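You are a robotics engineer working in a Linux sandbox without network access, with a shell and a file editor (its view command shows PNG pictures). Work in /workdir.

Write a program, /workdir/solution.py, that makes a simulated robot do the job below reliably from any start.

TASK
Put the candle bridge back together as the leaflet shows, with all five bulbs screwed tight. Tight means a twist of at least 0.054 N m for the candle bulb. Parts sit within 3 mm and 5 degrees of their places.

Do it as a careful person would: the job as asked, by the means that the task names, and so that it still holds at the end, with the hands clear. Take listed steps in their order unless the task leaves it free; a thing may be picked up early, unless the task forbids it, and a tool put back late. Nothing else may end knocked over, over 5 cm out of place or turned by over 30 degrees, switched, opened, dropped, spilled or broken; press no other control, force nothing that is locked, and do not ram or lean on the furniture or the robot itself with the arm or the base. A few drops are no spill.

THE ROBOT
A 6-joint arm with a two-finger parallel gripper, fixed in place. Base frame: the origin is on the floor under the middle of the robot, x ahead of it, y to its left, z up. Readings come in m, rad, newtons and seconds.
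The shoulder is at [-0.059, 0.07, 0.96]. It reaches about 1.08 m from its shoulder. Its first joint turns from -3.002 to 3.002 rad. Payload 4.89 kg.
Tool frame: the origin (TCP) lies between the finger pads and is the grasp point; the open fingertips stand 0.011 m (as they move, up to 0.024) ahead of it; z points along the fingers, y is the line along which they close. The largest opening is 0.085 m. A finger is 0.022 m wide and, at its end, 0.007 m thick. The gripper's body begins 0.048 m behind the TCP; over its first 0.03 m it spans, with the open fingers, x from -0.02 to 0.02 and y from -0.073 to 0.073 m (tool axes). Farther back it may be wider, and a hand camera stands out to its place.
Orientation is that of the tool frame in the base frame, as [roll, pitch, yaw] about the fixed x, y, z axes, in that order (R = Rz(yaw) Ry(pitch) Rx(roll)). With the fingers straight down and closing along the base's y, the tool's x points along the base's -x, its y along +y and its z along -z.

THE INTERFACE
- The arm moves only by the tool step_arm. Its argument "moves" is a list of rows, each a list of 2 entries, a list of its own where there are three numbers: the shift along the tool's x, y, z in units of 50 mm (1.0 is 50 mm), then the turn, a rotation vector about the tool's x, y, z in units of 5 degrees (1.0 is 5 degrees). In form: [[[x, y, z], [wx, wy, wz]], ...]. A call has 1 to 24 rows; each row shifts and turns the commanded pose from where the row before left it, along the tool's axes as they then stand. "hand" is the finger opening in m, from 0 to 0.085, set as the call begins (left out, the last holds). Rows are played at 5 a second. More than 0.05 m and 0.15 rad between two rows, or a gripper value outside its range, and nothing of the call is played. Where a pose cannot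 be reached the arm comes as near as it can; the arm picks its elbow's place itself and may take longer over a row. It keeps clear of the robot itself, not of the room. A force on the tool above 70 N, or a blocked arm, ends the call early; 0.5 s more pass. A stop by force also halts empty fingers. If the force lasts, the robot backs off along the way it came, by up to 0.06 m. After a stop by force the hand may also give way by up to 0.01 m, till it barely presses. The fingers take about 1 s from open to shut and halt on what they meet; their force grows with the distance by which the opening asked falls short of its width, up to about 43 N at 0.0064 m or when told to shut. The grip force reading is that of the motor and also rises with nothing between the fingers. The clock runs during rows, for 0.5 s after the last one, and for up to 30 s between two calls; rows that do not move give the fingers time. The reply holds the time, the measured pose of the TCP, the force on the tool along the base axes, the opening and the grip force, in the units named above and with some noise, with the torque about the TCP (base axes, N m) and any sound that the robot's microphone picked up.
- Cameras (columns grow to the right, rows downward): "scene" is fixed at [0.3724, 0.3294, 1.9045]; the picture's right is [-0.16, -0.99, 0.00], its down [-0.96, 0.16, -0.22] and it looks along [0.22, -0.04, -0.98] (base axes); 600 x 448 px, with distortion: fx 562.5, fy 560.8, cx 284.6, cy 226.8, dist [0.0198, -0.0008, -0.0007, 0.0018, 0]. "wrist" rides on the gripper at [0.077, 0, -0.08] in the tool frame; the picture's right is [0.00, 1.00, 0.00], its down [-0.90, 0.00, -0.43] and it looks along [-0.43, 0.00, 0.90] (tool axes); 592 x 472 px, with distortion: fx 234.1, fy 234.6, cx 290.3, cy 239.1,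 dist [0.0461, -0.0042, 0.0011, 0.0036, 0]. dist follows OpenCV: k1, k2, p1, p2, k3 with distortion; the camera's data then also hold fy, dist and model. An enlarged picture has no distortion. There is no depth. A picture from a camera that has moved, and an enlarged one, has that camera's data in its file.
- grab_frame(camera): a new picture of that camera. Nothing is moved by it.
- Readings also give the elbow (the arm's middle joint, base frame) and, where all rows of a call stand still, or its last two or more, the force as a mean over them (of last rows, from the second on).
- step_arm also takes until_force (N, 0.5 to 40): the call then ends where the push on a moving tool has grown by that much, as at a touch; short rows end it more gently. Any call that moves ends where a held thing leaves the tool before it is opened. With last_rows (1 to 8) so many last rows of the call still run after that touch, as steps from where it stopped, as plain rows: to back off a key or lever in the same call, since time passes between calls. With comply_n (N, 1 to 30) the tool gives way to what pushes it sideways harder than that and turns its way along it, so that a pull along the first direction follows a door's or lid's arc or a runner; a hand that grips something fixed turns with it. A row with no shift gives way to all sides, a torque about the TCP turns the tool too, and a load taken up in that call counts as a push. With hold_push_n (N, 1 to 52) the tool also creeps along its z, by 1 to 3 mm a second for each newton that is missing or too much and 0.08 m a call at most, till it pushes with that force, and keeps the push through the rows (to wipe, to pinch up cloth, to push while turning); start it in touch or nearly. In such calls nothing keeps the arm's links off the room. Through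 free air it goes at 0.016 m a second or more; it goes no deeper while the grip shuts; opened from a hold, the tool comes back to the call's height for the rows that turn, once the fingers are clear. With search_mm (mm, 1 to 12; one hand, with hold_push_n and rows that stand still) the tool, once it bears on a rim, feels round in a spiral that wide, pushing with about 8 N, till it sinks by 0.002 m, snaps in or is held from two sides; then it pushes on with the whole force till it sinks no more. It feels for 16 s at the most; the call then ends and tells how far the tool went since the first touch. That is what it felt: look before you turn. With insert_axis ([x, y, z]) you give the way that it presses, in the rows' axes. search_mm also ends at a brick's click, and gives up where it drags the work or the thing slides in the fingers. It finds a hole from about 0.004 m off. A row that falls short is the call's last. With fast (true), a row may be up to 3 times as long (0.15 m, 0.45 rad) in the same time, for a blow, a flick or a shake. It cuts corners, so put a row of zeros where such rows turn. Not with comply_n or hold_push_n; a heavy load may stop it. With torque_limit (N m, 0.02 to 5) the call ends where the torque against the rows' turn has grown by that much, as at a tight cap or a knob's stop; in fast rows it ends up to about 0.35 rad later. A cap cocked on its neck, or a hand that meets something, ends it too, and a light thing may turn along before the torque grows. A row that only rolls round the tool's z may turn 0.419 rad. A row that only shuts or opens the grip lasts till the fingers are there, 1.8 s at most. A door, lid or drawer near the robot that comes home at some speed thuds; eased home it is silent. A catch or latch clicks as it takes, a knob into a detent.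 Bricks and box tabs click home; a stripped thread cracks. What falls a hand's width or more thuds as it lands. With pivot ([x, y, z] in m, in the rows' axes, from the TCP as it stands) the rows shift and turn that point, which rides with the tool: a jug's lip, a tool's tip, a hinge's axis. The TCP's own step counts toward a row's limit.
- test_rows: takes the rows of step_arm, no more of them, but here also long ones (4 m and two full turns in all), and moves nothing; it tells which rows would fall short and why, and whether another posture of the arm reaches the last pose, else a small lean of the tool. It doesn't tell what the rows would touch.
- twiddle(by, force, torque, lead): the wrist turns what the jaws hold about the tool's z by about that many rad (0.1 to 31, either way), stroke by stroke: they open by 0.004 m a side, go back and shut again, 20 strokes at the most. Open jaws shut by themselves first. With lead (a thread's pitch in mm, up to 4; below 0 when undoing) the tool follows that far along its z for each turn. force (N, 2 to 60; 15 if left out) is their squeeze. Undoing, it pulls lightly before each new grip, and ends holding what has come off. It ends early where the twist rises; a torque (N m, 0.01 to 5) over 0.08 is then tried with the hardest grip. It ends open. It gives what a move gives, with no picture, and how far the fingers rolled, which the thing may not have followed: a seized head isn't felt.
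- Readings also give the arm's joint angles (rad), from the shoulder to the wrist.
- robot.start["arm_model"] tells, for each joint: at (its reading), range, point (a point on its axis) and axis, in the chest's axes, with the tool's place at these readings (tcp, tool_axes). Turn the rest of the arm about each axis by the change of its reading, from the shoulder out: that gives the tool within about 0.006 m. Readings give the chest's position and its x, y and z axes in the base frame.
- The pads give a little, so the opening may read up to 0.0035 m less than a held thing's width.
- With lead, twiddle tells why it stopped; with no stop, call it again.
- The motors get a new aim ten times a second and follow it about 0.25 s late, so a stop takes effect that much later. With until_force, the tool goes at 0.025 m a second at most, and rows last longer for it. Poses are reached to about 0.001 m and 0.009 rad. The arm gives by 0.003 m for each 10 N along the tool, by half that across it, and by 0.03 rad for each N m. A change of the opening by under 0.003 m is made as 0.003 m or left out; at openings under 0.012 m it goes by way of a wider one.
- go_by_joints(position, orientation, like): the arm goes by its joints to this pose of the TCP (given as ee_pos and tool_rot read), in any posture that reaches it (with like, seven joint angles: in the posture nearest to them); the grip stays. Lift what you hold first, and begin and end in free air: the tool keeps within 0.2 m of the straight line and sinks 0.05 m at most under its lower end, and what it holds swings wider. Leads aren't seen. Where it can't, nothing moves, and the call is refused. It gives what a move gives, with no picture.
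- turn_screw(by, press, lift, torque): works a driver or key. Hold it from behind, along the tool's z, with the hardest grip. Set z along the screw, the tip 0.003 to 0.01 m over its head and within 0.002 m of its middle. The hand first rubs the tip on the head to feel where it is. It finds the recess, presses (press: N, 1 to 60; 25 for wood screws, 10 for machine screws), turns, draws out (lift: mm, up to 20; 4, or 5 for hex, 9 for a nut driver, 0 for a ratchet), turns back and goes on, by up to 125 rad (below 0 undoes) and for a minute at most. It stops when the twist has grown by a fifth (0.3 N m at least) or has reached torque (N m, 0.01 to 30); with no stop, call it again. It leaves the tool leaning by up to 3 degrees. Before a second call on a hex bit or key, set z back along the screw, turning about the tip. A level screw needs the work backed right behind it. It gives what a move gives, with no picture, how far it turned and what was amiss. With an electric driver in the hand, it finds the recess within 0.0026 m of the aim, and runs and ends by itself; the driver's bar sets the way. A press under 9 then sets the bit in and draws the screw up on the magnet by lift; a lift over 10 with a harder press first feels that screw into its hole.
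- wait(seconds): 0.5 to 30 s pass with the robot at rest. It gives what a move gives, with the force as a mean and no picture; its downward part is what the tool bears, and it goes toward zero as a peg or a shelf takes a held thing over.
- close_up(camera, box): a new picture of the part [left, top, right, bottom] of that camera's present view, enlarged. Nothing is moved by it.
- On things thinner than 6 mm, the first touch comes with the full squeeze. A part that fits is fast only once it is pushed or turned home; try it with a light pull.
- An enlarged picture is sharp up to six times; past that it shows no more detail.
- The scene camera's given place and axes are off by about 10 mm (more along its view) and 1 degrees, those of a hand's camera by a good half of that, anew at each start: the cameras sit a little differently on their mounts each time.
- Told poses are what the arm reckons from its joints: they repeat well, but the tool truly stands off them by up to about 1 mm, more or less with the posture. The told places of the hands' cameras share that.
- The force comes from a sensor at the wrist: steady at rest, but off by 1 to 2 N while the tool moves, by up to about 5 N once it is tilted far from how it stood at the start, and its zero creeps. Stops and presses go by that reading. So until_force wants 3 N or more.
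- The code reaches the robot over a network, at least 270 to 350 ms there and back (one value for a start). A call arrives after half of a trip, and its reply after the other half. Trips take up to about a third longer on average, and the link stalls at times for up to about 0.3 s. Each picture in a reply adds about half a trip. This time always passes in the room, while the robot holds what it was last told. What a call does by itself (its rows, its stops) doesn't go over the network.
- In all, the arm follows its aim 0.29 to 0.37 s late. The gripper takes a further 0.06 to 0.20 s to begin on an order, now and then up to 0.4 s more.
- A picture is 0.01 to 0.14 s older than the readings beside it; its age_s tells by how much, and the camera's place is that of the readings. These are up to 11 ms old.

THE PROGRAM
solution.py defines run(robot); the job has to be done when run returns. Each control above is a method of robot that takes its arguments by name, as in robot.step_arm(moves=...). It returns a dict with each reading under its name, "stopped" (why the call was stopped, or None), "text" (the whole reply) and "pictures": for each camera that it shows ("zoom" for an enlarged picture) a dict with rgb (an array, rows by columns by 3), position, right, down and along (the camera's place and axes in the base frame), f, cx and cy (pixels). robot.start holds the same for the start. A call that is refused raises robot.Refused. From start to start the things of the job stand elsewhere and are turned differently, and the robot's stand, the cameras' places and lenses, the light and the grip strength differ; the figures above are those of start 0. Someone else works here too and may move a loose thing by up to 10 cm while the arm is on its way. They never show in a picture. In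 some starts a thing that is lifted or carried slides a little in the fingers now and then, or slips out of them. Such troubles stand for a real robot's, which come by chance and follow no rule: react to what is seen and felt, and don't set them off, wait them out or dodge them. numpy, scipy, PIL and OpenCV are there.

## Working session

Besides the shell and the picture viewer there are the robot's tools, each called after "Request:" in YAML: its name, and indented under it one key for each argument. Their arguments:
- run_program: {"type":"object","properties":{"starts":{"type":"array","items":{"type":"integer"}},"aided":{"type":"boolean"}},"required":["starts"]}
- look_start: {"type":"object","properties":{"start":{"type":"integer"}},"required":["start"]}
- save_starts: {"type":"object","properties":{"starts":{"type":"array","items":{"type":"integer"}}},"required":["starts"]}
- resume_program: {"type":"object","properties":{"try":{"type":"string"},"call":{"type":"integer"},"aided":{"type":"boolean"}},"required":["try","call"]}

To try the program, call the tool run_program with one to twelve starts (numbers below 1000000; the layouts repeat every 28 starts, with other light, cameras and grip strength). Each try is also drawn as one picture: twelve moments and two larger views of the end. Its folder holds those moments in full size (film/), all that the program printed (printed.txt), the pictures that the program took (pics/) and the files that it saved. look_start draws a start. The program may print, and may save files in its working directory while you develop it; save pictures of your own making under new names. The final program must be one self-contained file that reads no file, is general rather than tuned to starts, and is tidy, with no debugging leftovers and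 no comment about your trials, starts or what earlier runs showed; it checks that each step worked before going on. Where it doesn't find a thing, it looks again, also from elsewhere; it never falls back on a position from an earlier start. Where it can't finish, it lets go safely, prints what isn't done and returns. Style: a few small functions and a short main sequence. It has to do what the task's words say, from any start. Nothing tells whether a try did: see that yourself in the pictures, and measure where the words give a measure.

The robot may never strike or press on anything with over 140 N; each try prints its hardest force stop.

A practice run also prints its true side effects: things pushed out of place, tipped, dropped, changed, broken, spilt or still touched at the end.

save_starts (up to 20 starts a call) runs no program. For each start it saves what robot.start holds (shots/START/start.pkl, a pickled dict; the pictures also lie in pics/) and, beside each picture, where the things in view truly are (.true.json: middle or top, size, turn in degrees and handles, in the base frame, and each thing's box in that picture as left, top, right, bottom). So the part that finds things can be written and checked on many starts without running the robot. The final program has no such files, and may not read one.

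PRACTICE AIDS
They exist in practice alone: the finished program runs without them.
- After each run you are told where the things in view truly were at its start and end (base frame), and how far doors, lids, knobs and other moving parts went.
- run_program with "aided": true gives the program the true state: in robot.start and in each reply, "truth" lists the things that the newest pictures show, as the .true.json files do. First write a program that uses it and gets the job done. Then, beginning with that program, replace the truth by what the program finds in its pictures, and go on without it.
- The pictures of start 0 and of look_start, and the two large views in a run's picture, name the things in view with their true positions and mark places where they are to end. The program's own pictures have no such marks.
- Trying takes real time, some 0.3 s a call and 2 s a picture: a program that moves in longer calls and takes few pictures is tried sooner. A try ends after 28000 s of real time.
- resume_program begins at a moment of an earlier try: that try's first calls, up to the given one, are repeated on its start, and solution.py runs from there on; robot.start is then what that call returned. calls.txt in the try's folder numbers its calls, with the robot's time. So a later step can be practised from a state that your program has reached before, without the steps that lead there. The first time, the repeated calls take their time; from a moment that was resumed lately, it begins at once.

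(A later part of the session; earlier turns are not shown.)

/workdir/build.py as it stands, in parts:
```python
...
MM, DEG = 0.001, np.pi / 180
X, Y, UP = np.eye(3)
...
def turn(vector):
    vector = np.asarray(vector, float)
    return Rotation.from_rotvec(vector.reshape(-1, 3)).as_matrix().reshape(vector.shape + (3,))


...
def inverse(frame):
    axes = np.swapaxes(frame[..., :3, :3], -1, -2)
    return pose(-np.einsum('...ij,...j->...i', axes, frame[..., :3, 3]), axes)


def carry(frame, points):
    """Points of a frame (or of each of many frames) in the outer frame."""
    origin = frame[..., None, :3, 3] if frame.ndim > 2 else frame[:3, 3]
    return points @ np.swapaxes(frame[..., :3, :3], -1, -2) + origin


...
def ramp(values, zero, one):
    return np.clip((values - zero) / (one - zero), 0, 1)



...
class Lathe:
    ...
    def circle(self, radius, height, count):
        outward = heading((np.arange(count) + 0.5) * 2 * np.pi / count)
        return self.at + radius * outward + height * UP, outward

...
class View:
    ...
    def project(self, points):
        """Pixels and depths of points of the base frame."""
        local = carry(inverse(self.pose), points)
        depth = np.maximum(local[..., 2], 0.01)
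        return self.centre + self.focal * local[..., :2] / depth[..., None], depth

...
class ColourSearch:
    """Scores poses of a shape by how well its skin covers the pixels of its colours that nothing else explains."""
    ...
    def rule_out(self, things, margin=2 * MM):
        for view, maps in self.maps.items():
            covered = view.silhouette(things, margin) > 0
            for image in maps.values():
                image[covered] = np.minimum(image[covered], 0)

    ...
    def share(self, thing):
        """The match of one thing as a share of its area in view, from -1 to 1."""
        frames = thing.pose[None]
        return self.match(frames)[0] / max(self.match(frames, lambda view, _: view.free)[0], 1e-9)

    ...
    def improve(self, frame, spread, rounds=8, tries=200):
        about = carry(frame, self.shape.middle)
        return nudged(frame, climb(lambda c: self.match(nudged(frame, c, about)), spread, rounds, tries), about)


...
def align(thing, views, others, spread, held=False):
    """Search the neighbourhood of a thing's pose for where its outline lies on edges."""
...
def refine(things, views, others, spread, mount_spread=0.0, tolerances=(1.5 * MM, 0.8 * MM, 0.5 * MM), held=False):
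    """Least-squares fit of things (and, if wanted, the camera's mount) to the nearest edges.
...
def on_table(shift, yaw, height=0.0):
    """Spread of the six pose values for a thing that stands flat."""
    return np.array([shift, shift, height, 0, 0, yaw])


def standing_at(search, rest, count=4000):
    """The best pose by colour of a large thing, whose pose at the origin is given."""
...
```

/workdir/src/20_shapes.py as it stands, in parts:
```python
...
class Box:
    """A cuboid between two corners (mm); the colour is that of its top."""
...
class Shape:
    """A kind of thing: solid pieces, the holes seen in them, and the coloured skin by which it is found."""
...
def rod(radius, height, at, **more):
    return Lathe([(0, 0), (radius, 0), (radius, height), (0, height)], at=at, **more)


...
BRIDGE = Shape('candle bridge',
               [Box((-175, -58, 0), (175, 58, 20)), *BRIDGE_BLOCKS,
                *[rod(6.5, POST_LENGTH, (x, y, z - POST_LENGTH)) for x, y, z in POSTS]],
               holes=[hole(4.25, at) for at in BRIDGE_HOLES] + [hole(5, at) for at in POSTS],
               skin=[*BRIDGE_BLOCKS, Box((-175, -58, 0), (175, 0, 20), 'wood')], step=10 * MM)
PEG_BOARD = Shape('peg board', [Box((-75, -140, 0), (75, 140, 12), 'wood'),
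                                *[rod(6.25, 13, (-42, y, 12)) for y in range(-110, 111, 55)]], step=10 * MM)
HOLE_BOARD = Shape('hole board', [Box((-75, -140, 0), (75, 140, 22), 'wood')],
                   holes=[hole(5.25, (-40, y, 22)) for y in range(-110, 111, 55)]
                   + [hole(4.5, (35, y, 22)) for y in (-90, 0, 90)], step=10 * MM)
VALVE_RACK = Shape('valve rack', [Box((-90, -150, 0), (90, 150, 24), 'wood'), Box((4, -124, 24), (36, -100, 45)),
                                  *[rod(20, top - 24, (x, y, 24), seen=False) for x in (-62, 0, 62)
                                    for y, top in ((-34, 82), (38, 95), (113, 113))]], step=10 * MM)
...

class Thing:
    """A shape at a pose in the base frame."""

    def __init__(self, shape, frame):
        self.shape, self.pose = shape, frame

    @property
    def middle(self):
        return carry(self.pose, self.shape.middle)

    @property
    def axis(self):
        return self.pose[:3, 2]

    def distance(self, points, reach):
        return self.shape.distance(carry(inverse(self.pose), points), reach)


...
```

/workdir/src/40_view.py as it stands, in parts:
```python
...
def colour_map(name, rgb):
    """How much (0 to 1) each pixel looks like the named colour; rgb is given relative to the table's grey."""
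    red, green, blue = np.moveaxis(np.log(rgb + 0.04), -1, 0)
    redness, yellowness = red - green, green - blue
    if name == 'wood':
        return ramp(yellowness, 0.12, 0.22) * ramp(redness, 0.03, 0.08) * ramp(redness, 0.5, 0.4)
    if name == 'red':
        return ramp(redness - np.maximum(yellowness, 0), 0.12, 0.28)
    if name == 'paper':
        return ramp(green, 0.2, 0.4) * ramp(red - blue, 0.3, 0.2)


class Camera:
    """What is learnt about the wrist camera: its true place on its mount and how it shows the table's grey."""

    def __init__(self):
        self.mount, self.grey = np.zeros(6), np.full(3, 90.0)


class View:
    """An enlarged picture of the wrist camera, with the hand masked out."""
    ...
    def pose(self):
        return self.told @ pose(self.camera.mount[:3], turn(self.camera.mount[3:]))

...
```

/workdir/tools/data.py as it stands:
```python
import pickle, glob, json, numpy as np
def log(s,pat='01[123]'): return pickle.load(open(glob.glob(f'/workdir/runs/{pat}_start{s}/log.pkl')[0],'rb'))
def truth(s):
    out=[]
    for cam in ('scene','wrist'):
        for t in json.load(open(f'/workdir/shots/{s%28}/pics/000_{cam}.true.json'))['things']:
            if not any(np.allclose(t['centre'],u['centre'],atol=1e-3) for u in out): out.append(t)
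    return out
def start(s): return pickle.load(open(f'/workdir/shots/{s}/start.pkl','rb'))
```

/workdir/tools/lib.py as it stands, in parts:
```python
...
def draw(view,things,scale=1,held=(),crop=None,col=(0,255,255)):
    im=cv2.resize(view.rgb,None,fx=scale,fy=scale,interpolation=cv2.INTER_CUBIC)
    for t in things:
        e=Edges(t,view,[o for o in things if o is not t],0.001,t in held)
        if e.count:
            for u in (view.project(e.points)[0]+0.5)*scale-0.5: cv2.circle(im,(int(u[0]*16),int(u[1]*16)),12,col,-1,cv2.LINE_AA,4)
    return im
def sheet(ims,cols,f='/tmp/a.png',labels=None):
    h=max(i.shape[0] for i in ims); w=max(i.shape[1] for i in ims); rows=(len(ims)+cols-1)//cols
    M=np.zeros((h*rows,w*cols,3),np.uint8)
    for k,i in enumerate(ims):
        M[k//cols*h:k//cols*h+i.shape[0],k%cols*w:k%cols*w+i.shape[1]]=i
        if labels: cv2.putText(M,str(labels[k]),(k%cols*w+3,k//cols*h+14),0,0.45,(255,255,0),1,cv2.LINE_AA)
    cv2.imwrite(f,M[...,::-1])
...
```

View /tmp/a.png

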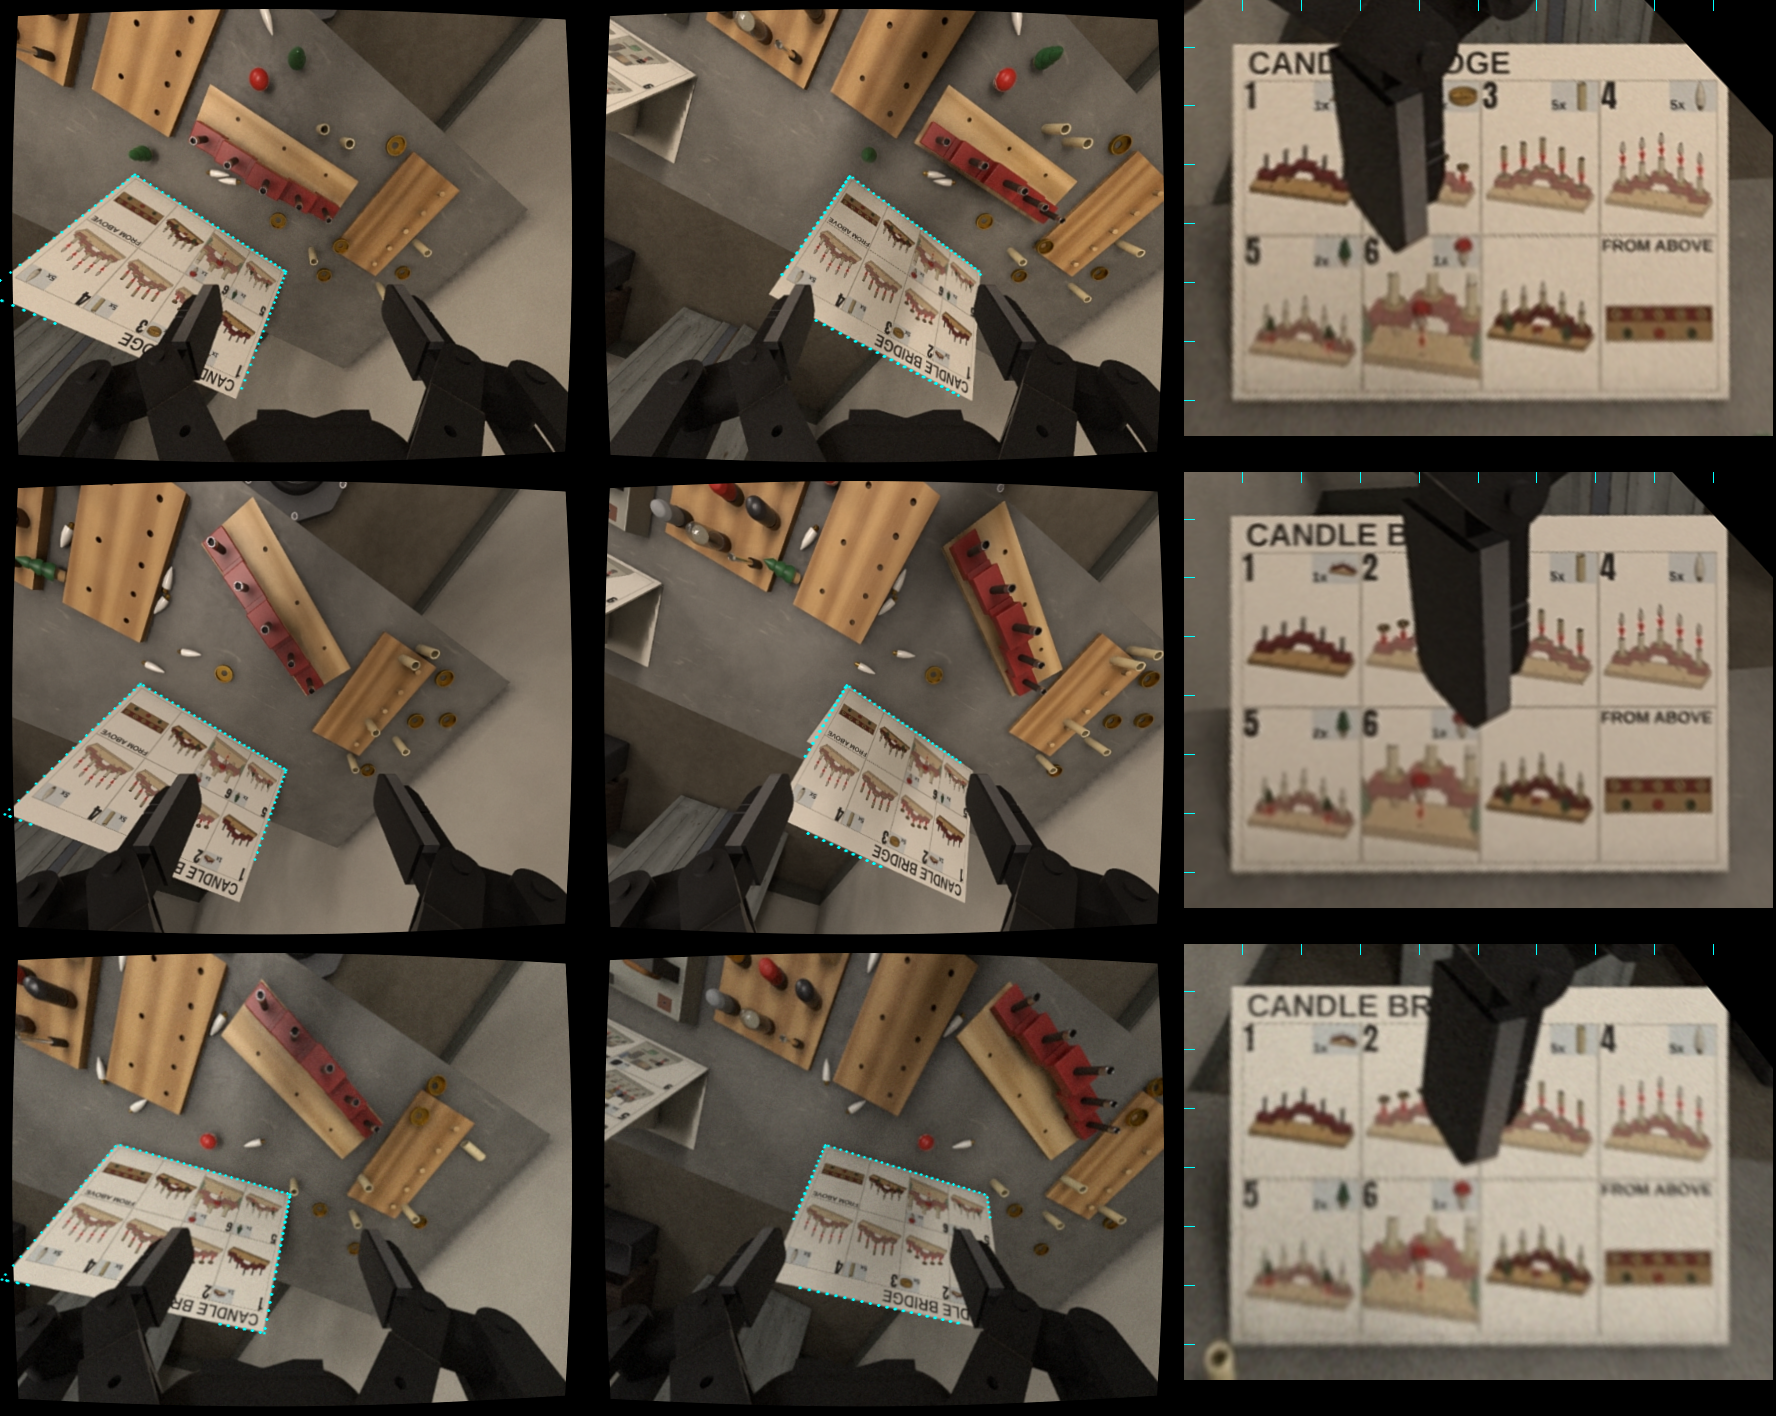

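```bash
cd /workdir; python3 - <<'E'
s=open('src/20_shapes.py').read()
a=s.index("VALVE_RACK = "); b=s.index("class Thing:")
s=s[:a]+'''VALVE_RACK = Shape('valve rack', [Box((-90, -150, 0), (90, 150, 24), 'wood'), Box((6, -122, 24), (34, -102, 44), 'green'),
                                  *[rod(19, top - 24, (x, y, 24), seen=False) for x in (-62, 0, 62)
                                    for y, top in ((-34, 82), (38, 95), (113, 113))]], step=10 * MM)
RADIO = Shape('radio and its leaflet', [Box((110, -200, 0), (700, 250, 130)), Box((30, 210, 0), (700, 480, 280))])
LEAFLET = Shape('leaflet', [Box((-210, 0, -3), (210, 301, 0))], step=15 * MM,
                skin=[*[Box((x - 38, y, -1), (x + 38, y + 22, 0), 'print') for x in (-150, -50, 50, 150) for y in (48, 173)],
                      *[Box((-200, y, -1), (200, y + 20, 0), 'paper') for y in (115, 235)]])
LEAFLET_SLOPE = 60.4 * DEG
TABLE = Shape('table', [Box((-3000, -3000, -50), (3000, 3000, 0), seen=False)])
WALL = Shape('wall', [Box((-500, -2000, 0), (0, 2000, 2000), seen=False)])


'''+s[b:]
open('src/20_shapes.py','w').write(s)
s=open('src/40_view.py').read()
a=s.index("    if name == 'paper'"); b=s.index("class Camera:")
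s=s[:a]+'''    if name == 'print':
        return ramp(red - blue, 0.12, 0.25)
    if name == 'paper':
        return ramp(green, -0.4, 0.4) * ramp(red - blue, 0.25, 0.15)
    if name == 'green':
        return ramp(redness, -0.1, -0.25) * ramp(yellowness, 0, 0.1)
    if name == 'brass':
        return np.maximum(ramp(yellowness - redness, 0.25, 0.4) * ramp(redness, -0.08, 0), ramp(green, 0.85, 0.95))
    if name == 'cream':
        return ramp(yellowness, 0.08, 0.14) * ramp(yellowness, 0.5, 0.4) * ramp(np.abs(redness - 0.03), 0.12, 0.07)
    return ramp(green, 0.2, 0.45) * ramp(red - blue, 0.2, 0.12)


'''+s[b:]
open('src/40_view.py','w').write(s)
E
cat > /tmp/t4.py <<'E'
exec(open('/workdir/tools/lib.py').read())
res=pickle.load(open('/tmp/br.pkl','rb'))
def fulls(L,cam):
    F=[]
    for l in L:
        if l['tag']=='full':
            p=dict(l['pic']); K=np.array([[p['f'],0,p['cx']],[0,p['fy'],p['cy']],[0,0,1]]); K2=K.copy(); K2[0,0]=K2[1,1]=p['f']=p['f']*1.06
            p['rgb']=cv2.undistort(p['rgb'],K,np.array(p['dist']),None,K2); F.append(View(cam,p,pose(l['p'],l['R']),0.085))
    return F
def settle(t,V,others):
    align(t,V,others,on_table(8*MM,3*DEG))
    return refine([t],V,others,on_table(10*MM,3*DEG,3*MM),0,(4*MM,2.5*MM,1.5*MM))
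out={}; ims=[]
for s in range(28):
    t0=time.time()
    cam=Camera(); L=log(s); cam.mount,cam.grey,B=res[s]; V=fulls(L,cam)
    things=[Thing(BRIDGE,B)]; z=B[2,3]; msg=''
    slabs=[]
    S=ColourSearch(HOLE_BOARD,V); S.rule_out(things)
    for k in range(3):
        f=standing_at(S,pose([0,0,z]),2000); t=Thing(HOLE_BOARD,f); S.rule_out([t],20*MM); slabs.append(f)
    kinds=[PEG_BOARD,HOLE_BOARD,VALVE_RACK]; tab={}
    for i,f in enumerate(slabs):
        for j,shape in enumerate(kinds):
            C=ColourSearch(shape,V); C.rule_out(things); best=[]
            for flip in (0,np.pi):
                t=Thing(shape,C.improve(f@pose(axes=turn(UP*flip)),on_table(10*MM,4*DEG),5,80)); best.append((settle(t,V,things),C.share(t),t))
            tab[i,j]=max(best,key=lambda b:b[0]+b[1]); tab[i,j]+=(min(b[0]+b[1] for b in best),)
    perms=sorted(itertools.permutations(range(3)),key=lambda p:-sum(tab[p[j],j][0]+tab[p[j],j][1] for j in range(3)))
    sc=[sum(tab[p[j],j][0]+tab[p[j],j][1] for j in range(3)) for p in perms[:2]]
    for j in range(3): e=tab[perms[0][j],j]; things.append(e[2]); msg+=' | %.2f %.2f d%.2f yaw %4.0f'%(e[0],e[1],e[0]+e[1]-e[3],np.degrees(np.arctan2(e[2].pose[1,0],e[2].pose[0,0])))
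    S=ColourSearch(LEAFLET,V); S.rule_out(things,10*MM); t=Thing(LEAFLET,standing_at(S,pose([0,0,z],turn(X*LEAFLET_SLOPE)),8000)); sup=settle(t,V,things); things.append(t)
    print(s,'gap %.2f'%(sc[0]-sc[1]),msg,'| leaf %.2f %.2f yaw %.0f'%(sup,S.share(t),np.degrees(np.arctan2(t.pose[1,0],t.pose[0,0]))),'%.1fs'%(time.time()-t0))
    out[s]=[t.pose for t in things]; ims.append(cv2.resize(draw(V[1],things)[:380],None,fx=0.8,fy=0.8,interpolation=cv2.INTER_AREA))
pickle.dump(out,open('/tmp/fix.pkl','wb')); sheet(ims,4,labels=range(28))
E
python3 /tmp/t4.py
```

```text
0 gap 0.65  | 0.60 0.98 d0.17 yaw  -90 | 0.87 1.00 d0.35 yaw  -92 | 0.96 0.74 d0.15 yaw  -90 | leaf 0.89 0.72 yaw -87 1.3s
1 gap 0.51  | 0.61 0.99 d0.19 yaw  -90 | 0.79 1.00 d0.30 yaw  -92 | 0.69 0.68 d0.12 yaw  -89 | leaf 0.89 0.77 yaw -94 1.3s
2 gap 0.72  | 0.64 1.00 d0.23 yaw  -91 | 0.94 0.99 d0.37 yaw  -90 | 0.97 0.71 d0.23 yaw  -90 | leaf 0.88 0.76 yaw -94 1.3s
3 gap 0.63  | 0.60 1.00 d0.19 yaw  -90 | 0.91 0.99 d0.36 yaw  -90 | 0.91 0.74 d0.18 yaw  -90 | leaf 0.88 0.81 yaw -84 1.3s
4 gap 0.63  | 0.59 1.00 d0.15 yaw  -87 | 0.88 1.00 d0.33 yaw  -86 | 0.81 0.76 d0.13 yaw  -90 | leaf 0.74 0.86 yaw -91 1.3s
5 gap 0.64  | 0.60 1.00 d0.16 yaw  -90 | 0.91 0.99 d0.36 yaw  -90 | 0.98 0.71 d0.20 yaw  -90 | leaf 0.86 0.77 yaw -91 1.3s
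6 gap 0.73  | 0.65 0.99 d0.23 yaw  -90 | 0.95 0.99 d0.39 yaw  -88 | 0.88 0.67 d0.16 yaw  -90 | leaf 0.89 0.79 yaw -90 1.3s
7 gap 0.58  | 0.62 0.99 d0.18 yaw  -90 | 0.85 0.99 d0.32 yaw  -90 | 0.93 0.72 d0.16 yaw  -90 | leaf 0.98 0.75 yaw -87 1.2s
8 gap 0.56  | 0.64 1.00 d0.21 yaw  -90 | 0.84 0.98 d0.30 yaw  -90 | 0.96 0.89 d0.32 yaw  -90 | leaf 0.99 0.76 yaw -94 1.2s
9 gap 0.61  | 0.66 0.99 d0.22 yaw  -90 | 0.91 0.99 d0.36 yaw  -90 | 0.95 0.65 d0.22 yaw  -90 | leaf 0.88 0.82 yaw -79 1.4s
10 gap 0.59  | 0.63 1.00 d0.19 yaw  -90 | 0.88 0.94 d0.34 yaw  -90 | 0.94 0.68 d0.18 yaw  -90 | leaf 0.95 0.79 yaw -87 1.4s
11 gap 0.60  | 0.62 1.00 d0.20 yaw  -90 | 0.84 0.99 d0.35 yaw  -90 | 0.88 0.74 d0.14 yaw  -90 | leaf 0.88 0.76 yaw -96 1.3s
12 gap 0.67  | 0.63 0.99 d0.22 yaw  -90 | 0.93 1.00 d0.39 yaw  -90 | 0.90 0.67 d0.18 yaw  -90 | leaf 0.88 0.73 yaw -92 1.4s
13 gap 0.60  | 0.56 0.99 d0.16 yaw  -90 | 0.86 0.99 d0.34 yaw  -91 | 0.95 0.73 d0.20 yaw  -90 | leaf 0.86 0.84 yaw -100 1.3s
14 gap 0.74  | 0.64 0.99 d0.21 yaw  -91 | 0.92 1.00 d0.38 yaw  -90 | 0.98 0.68 d0.24 yaw  -90 | leaf 0.91 0.75 yaw -94 1.4s
15 gap 0.63  | 0.64 0.97 d0.20 yaw  -90 | 0.94 1.00 d0.40 yaw  -90 | 0.91 0.69 d0.14 yaw  -90 | leaf 0.92 0.80 yaw -80 1.4s
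16 gap 0.79  | 0.65 0.98 d0.26 yaw  -95 | 0.91 1.00 d0.35 yaw  -92 | 0.79 0.70 d0.12 yaw  -90 | leaf 0.91 0.68 yaw -92 1.4s
17 gap 0.70  | 0.65 0.98 d0.20 yaw  -89 | 0.95 1.00 d0.37 yaw  -90 | 0.93 0.61 d0.21 yaw  -90 | leaf 0.87 0.73 yaw -93 1.4s
18 gap 0.51  | 0.59 0.99 d0.19 yaw  -90 | 0.78 1.00 d0.30 yaw  -90 | 0.94 0.82 d0.19 yaw  -90 | leaf 0.87 0.75 yaw -86 1.3s
19 gap 0.53  | 0.64 1.00 d0.22 yaw  -90 | 0.88 1.00 d0.37 yaw  -91 | 0.95 0.72 d0.15 yaw  -90 | leaf 0.88 0.74 yaw -89 1.3s
20 gap 0.73  | 0.60 0.98 d0.19 yaw  179 | 0.94 0.97 d0.34 yaw -180 | 0.90 0.74 d0.06 yaw -180 | leaf 0.93 0.57 yaw 174 1.4s
21 gap 0.65  | 0.67 1.00 d0.22 yaw  -91 | 0.89 0.98 d0.35 yaw  -90 | 0.98 0.66 d0.23 yaw  -90 | leaf 0.89 0.79 yaw -90 1.3s
22 gap 0.46  | 0.57 1.00 d0.18 yaw  -90 | 0.74 1.00 d0.25 yaw  -90 | 0.91 0.74 d0.15 yaw  -93 | leaf 0.86 0.76 yaw -96 1.3s
23 gap 0.50  | 0.59 0.98 d0.17 yaw  -90 | 0.81 1.00 d0.33 yaw  -90 | 0.96 0.74 d0.22 yaw  -90 | leaf 0.76 0.76 yaw -81 1.3s
24 gap 0.66  | 0.61 0.99 d0.19 yaw  -90 | 0.89 1.00 d0.34 yaw  -87 | 0.75 0.66 d0.19 yaw  -90 | leaf 0.85 0.84 yaw -93 1.4s
25 gap 0.62  | 0.65 0.99 d0.23 yaw  -90 | 0.87 0.98 d0.40 yaw  -90 | 1.00 0.86 d0.24 yaw  -90 | leaf 0.92 0.74 yaw -88 1.3s
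26 gap 0.59  | 0.61 1.00 d0.21 yaw  -90 | 0.87 1.00 d0.32 yaw  -90 | 0.88 0.73 d0.11 yaw  -90 | leaf 0.98 0.81 yaw -93 1.4s
27 gap 0.59  | 0.62 0.99 d0.18 yaw  -90 | 0.91 1.00 d0.36 yaw  -86 | 0.93 0.74 d0.21 yaw  -90 | leaf 0.85 0.80 yaw -86 1.4s
```

```bash
cd /workdir; sed -n '/^def fulls/,/return F/p' /tmp/t4.py >> tools/lib.py; cat >> tools/lib.py <<'E'
def ortho(v,T,x0,x1,y0,y1,r,z=0):
    g=np.stack(np.meshgrid(np.arange(x0,x1,r),np.arange(y1,y0,-r),[z]),-1)[:,:,0]*MM
    uv=v.project(carry(T,g))[0].astype(np.float32); return cv2.remap(v.rgb,uv,None,cv2.INTER_LINEAR),cv2.remap(v.free,uv,None,cv2.INTER_LINEAR)
def ticks(o,x0,x1,y0,y1,r,step=100):
    for x in range(int(np.ceil(x0/step))*step,int(x1),step): u=int((x-x0)/r); cv2.line(o,(u,0),(u,8),(0,255,255)); cv2.putText(o,str(x),(u+2,18),0,0.35,(255,255,0))
    for y in range(int(np.ceil(y0/step))*step,int(y1),step): u=int((y1-y)/r); cv2.line(o,(0,u),(8,u),(0,255,255)); cv2.putText(o,str(y),(10,u+4),0,0.35,(255,255,0))
    return o
E
cat > /tmp/t5.py <<'E'
exec(open('/workdir/tools/lib.py').read())
res=pickle.load(open('/tmp/br.pkl','rb')); fix=pickle.load(open('/tmp/fix.pkl','rb'))
R=(-1150,450,-350,650,1.3); acc=0; wt=0; pts=[]
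for s in range(28):
    cam=Camera(); cam.mount,cam.grey,B=res[s]; T=fix[s][3]
    for v in fulls(log(s),cam):
        o,m=ortho(v,T,*R); m=m*(o.sum(-1)>20); acc=acc+o*m[...,None]/cam.grey*100; wt=wt+m
    pts+=[carry(inverse(T),np.array(t['centre'])) for t in truth(s) if t['name']!='candle bridge']
    print(np.round(carry(inverse(T),fix[s][1][:3,3])[:2]*1e3),np.round(carry(inverse(T),fix[s][2][:3,3])[:2]*1e3),np.round(carry(inverse(T),fix[s][4][:3,3])[:2]*1e3),end=' ; ')
im=np.uint8(np.clip(acc/np.maximum(wt,1)[...,None],0,255))
for p in np.array(pts)*1e3: cv2.circle(im,(int((p[0]-R[0])/R[4]),int((R[3]-p[1])/R[4])),1,(0,255,0),-1)
sheet([ticks(im,*R)],1)
E
python3 /tmp/t5.py
```

```text
[-794.    3.] [-225.   53.] [-503.  238.] ; [-797.   13.] [-217.   -7.] [-583.  254.] ; [-793.   -7.] [-215.    5.] [-525.  240.] ; [-796.    4.] [-215.    5.] [-614.  235.] ; [-779.  -29.] [-194.   18.] [-606.  244.] ; [-795.    3.] [-215.    4.] [-589.  254.] ; [-793.    6.] [-221.   16.] [-521.  246.] ; [-794.    2.] [-215.    4.] [-469.  266.] ; [-794.    6.] [-207.  -14.] [-450.  258.] ; [-795.    4.] [-215.    4.] [-496.  246.] ; [-796.    6.] [-216.    5.] [-527.  270.] ; [-794.    5.] [-215.    5.] [-517.  267.] ; [-794.    5.] [-215.    5.] [-522.  197.] ; [-794.    6.] [-232.   11.] [-601.  245.] ; [-820.   -9.] [-215.    5.] [-429.  246.] ; [-796.    7.] [-216.    5.] [-513.  244.] ; [-807.   -1.] [-212.   -0.] [-577.  219.] ; [-789.   15.] [-215.    4.] [-532.  262.] ; [-794.    6.] [-215.    5.] [-569.  241.] ; [-794.    7.] [-210.   16.] [-562.  232.] ; [-780.   26.] [-215.    5.] [-539.  243.] ; [-797.   -2.] [-215.    5.] [-509.  240.] ; [-807.  -42.] [-229.  -13.] [-470.  215.] ; [-794.    6.] [-215.    5.] [-383.  246.] ; [-793.  -11.] [-213.   -2.] [-558.  232.] ; [-796.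    5.] [-216.    4.] [-495.  257.] ; [-794.    6.] [-215.    5.] [-395.  233.] ; [-795.    4.] [-230.    6.] [-458.  245.] ; 
```

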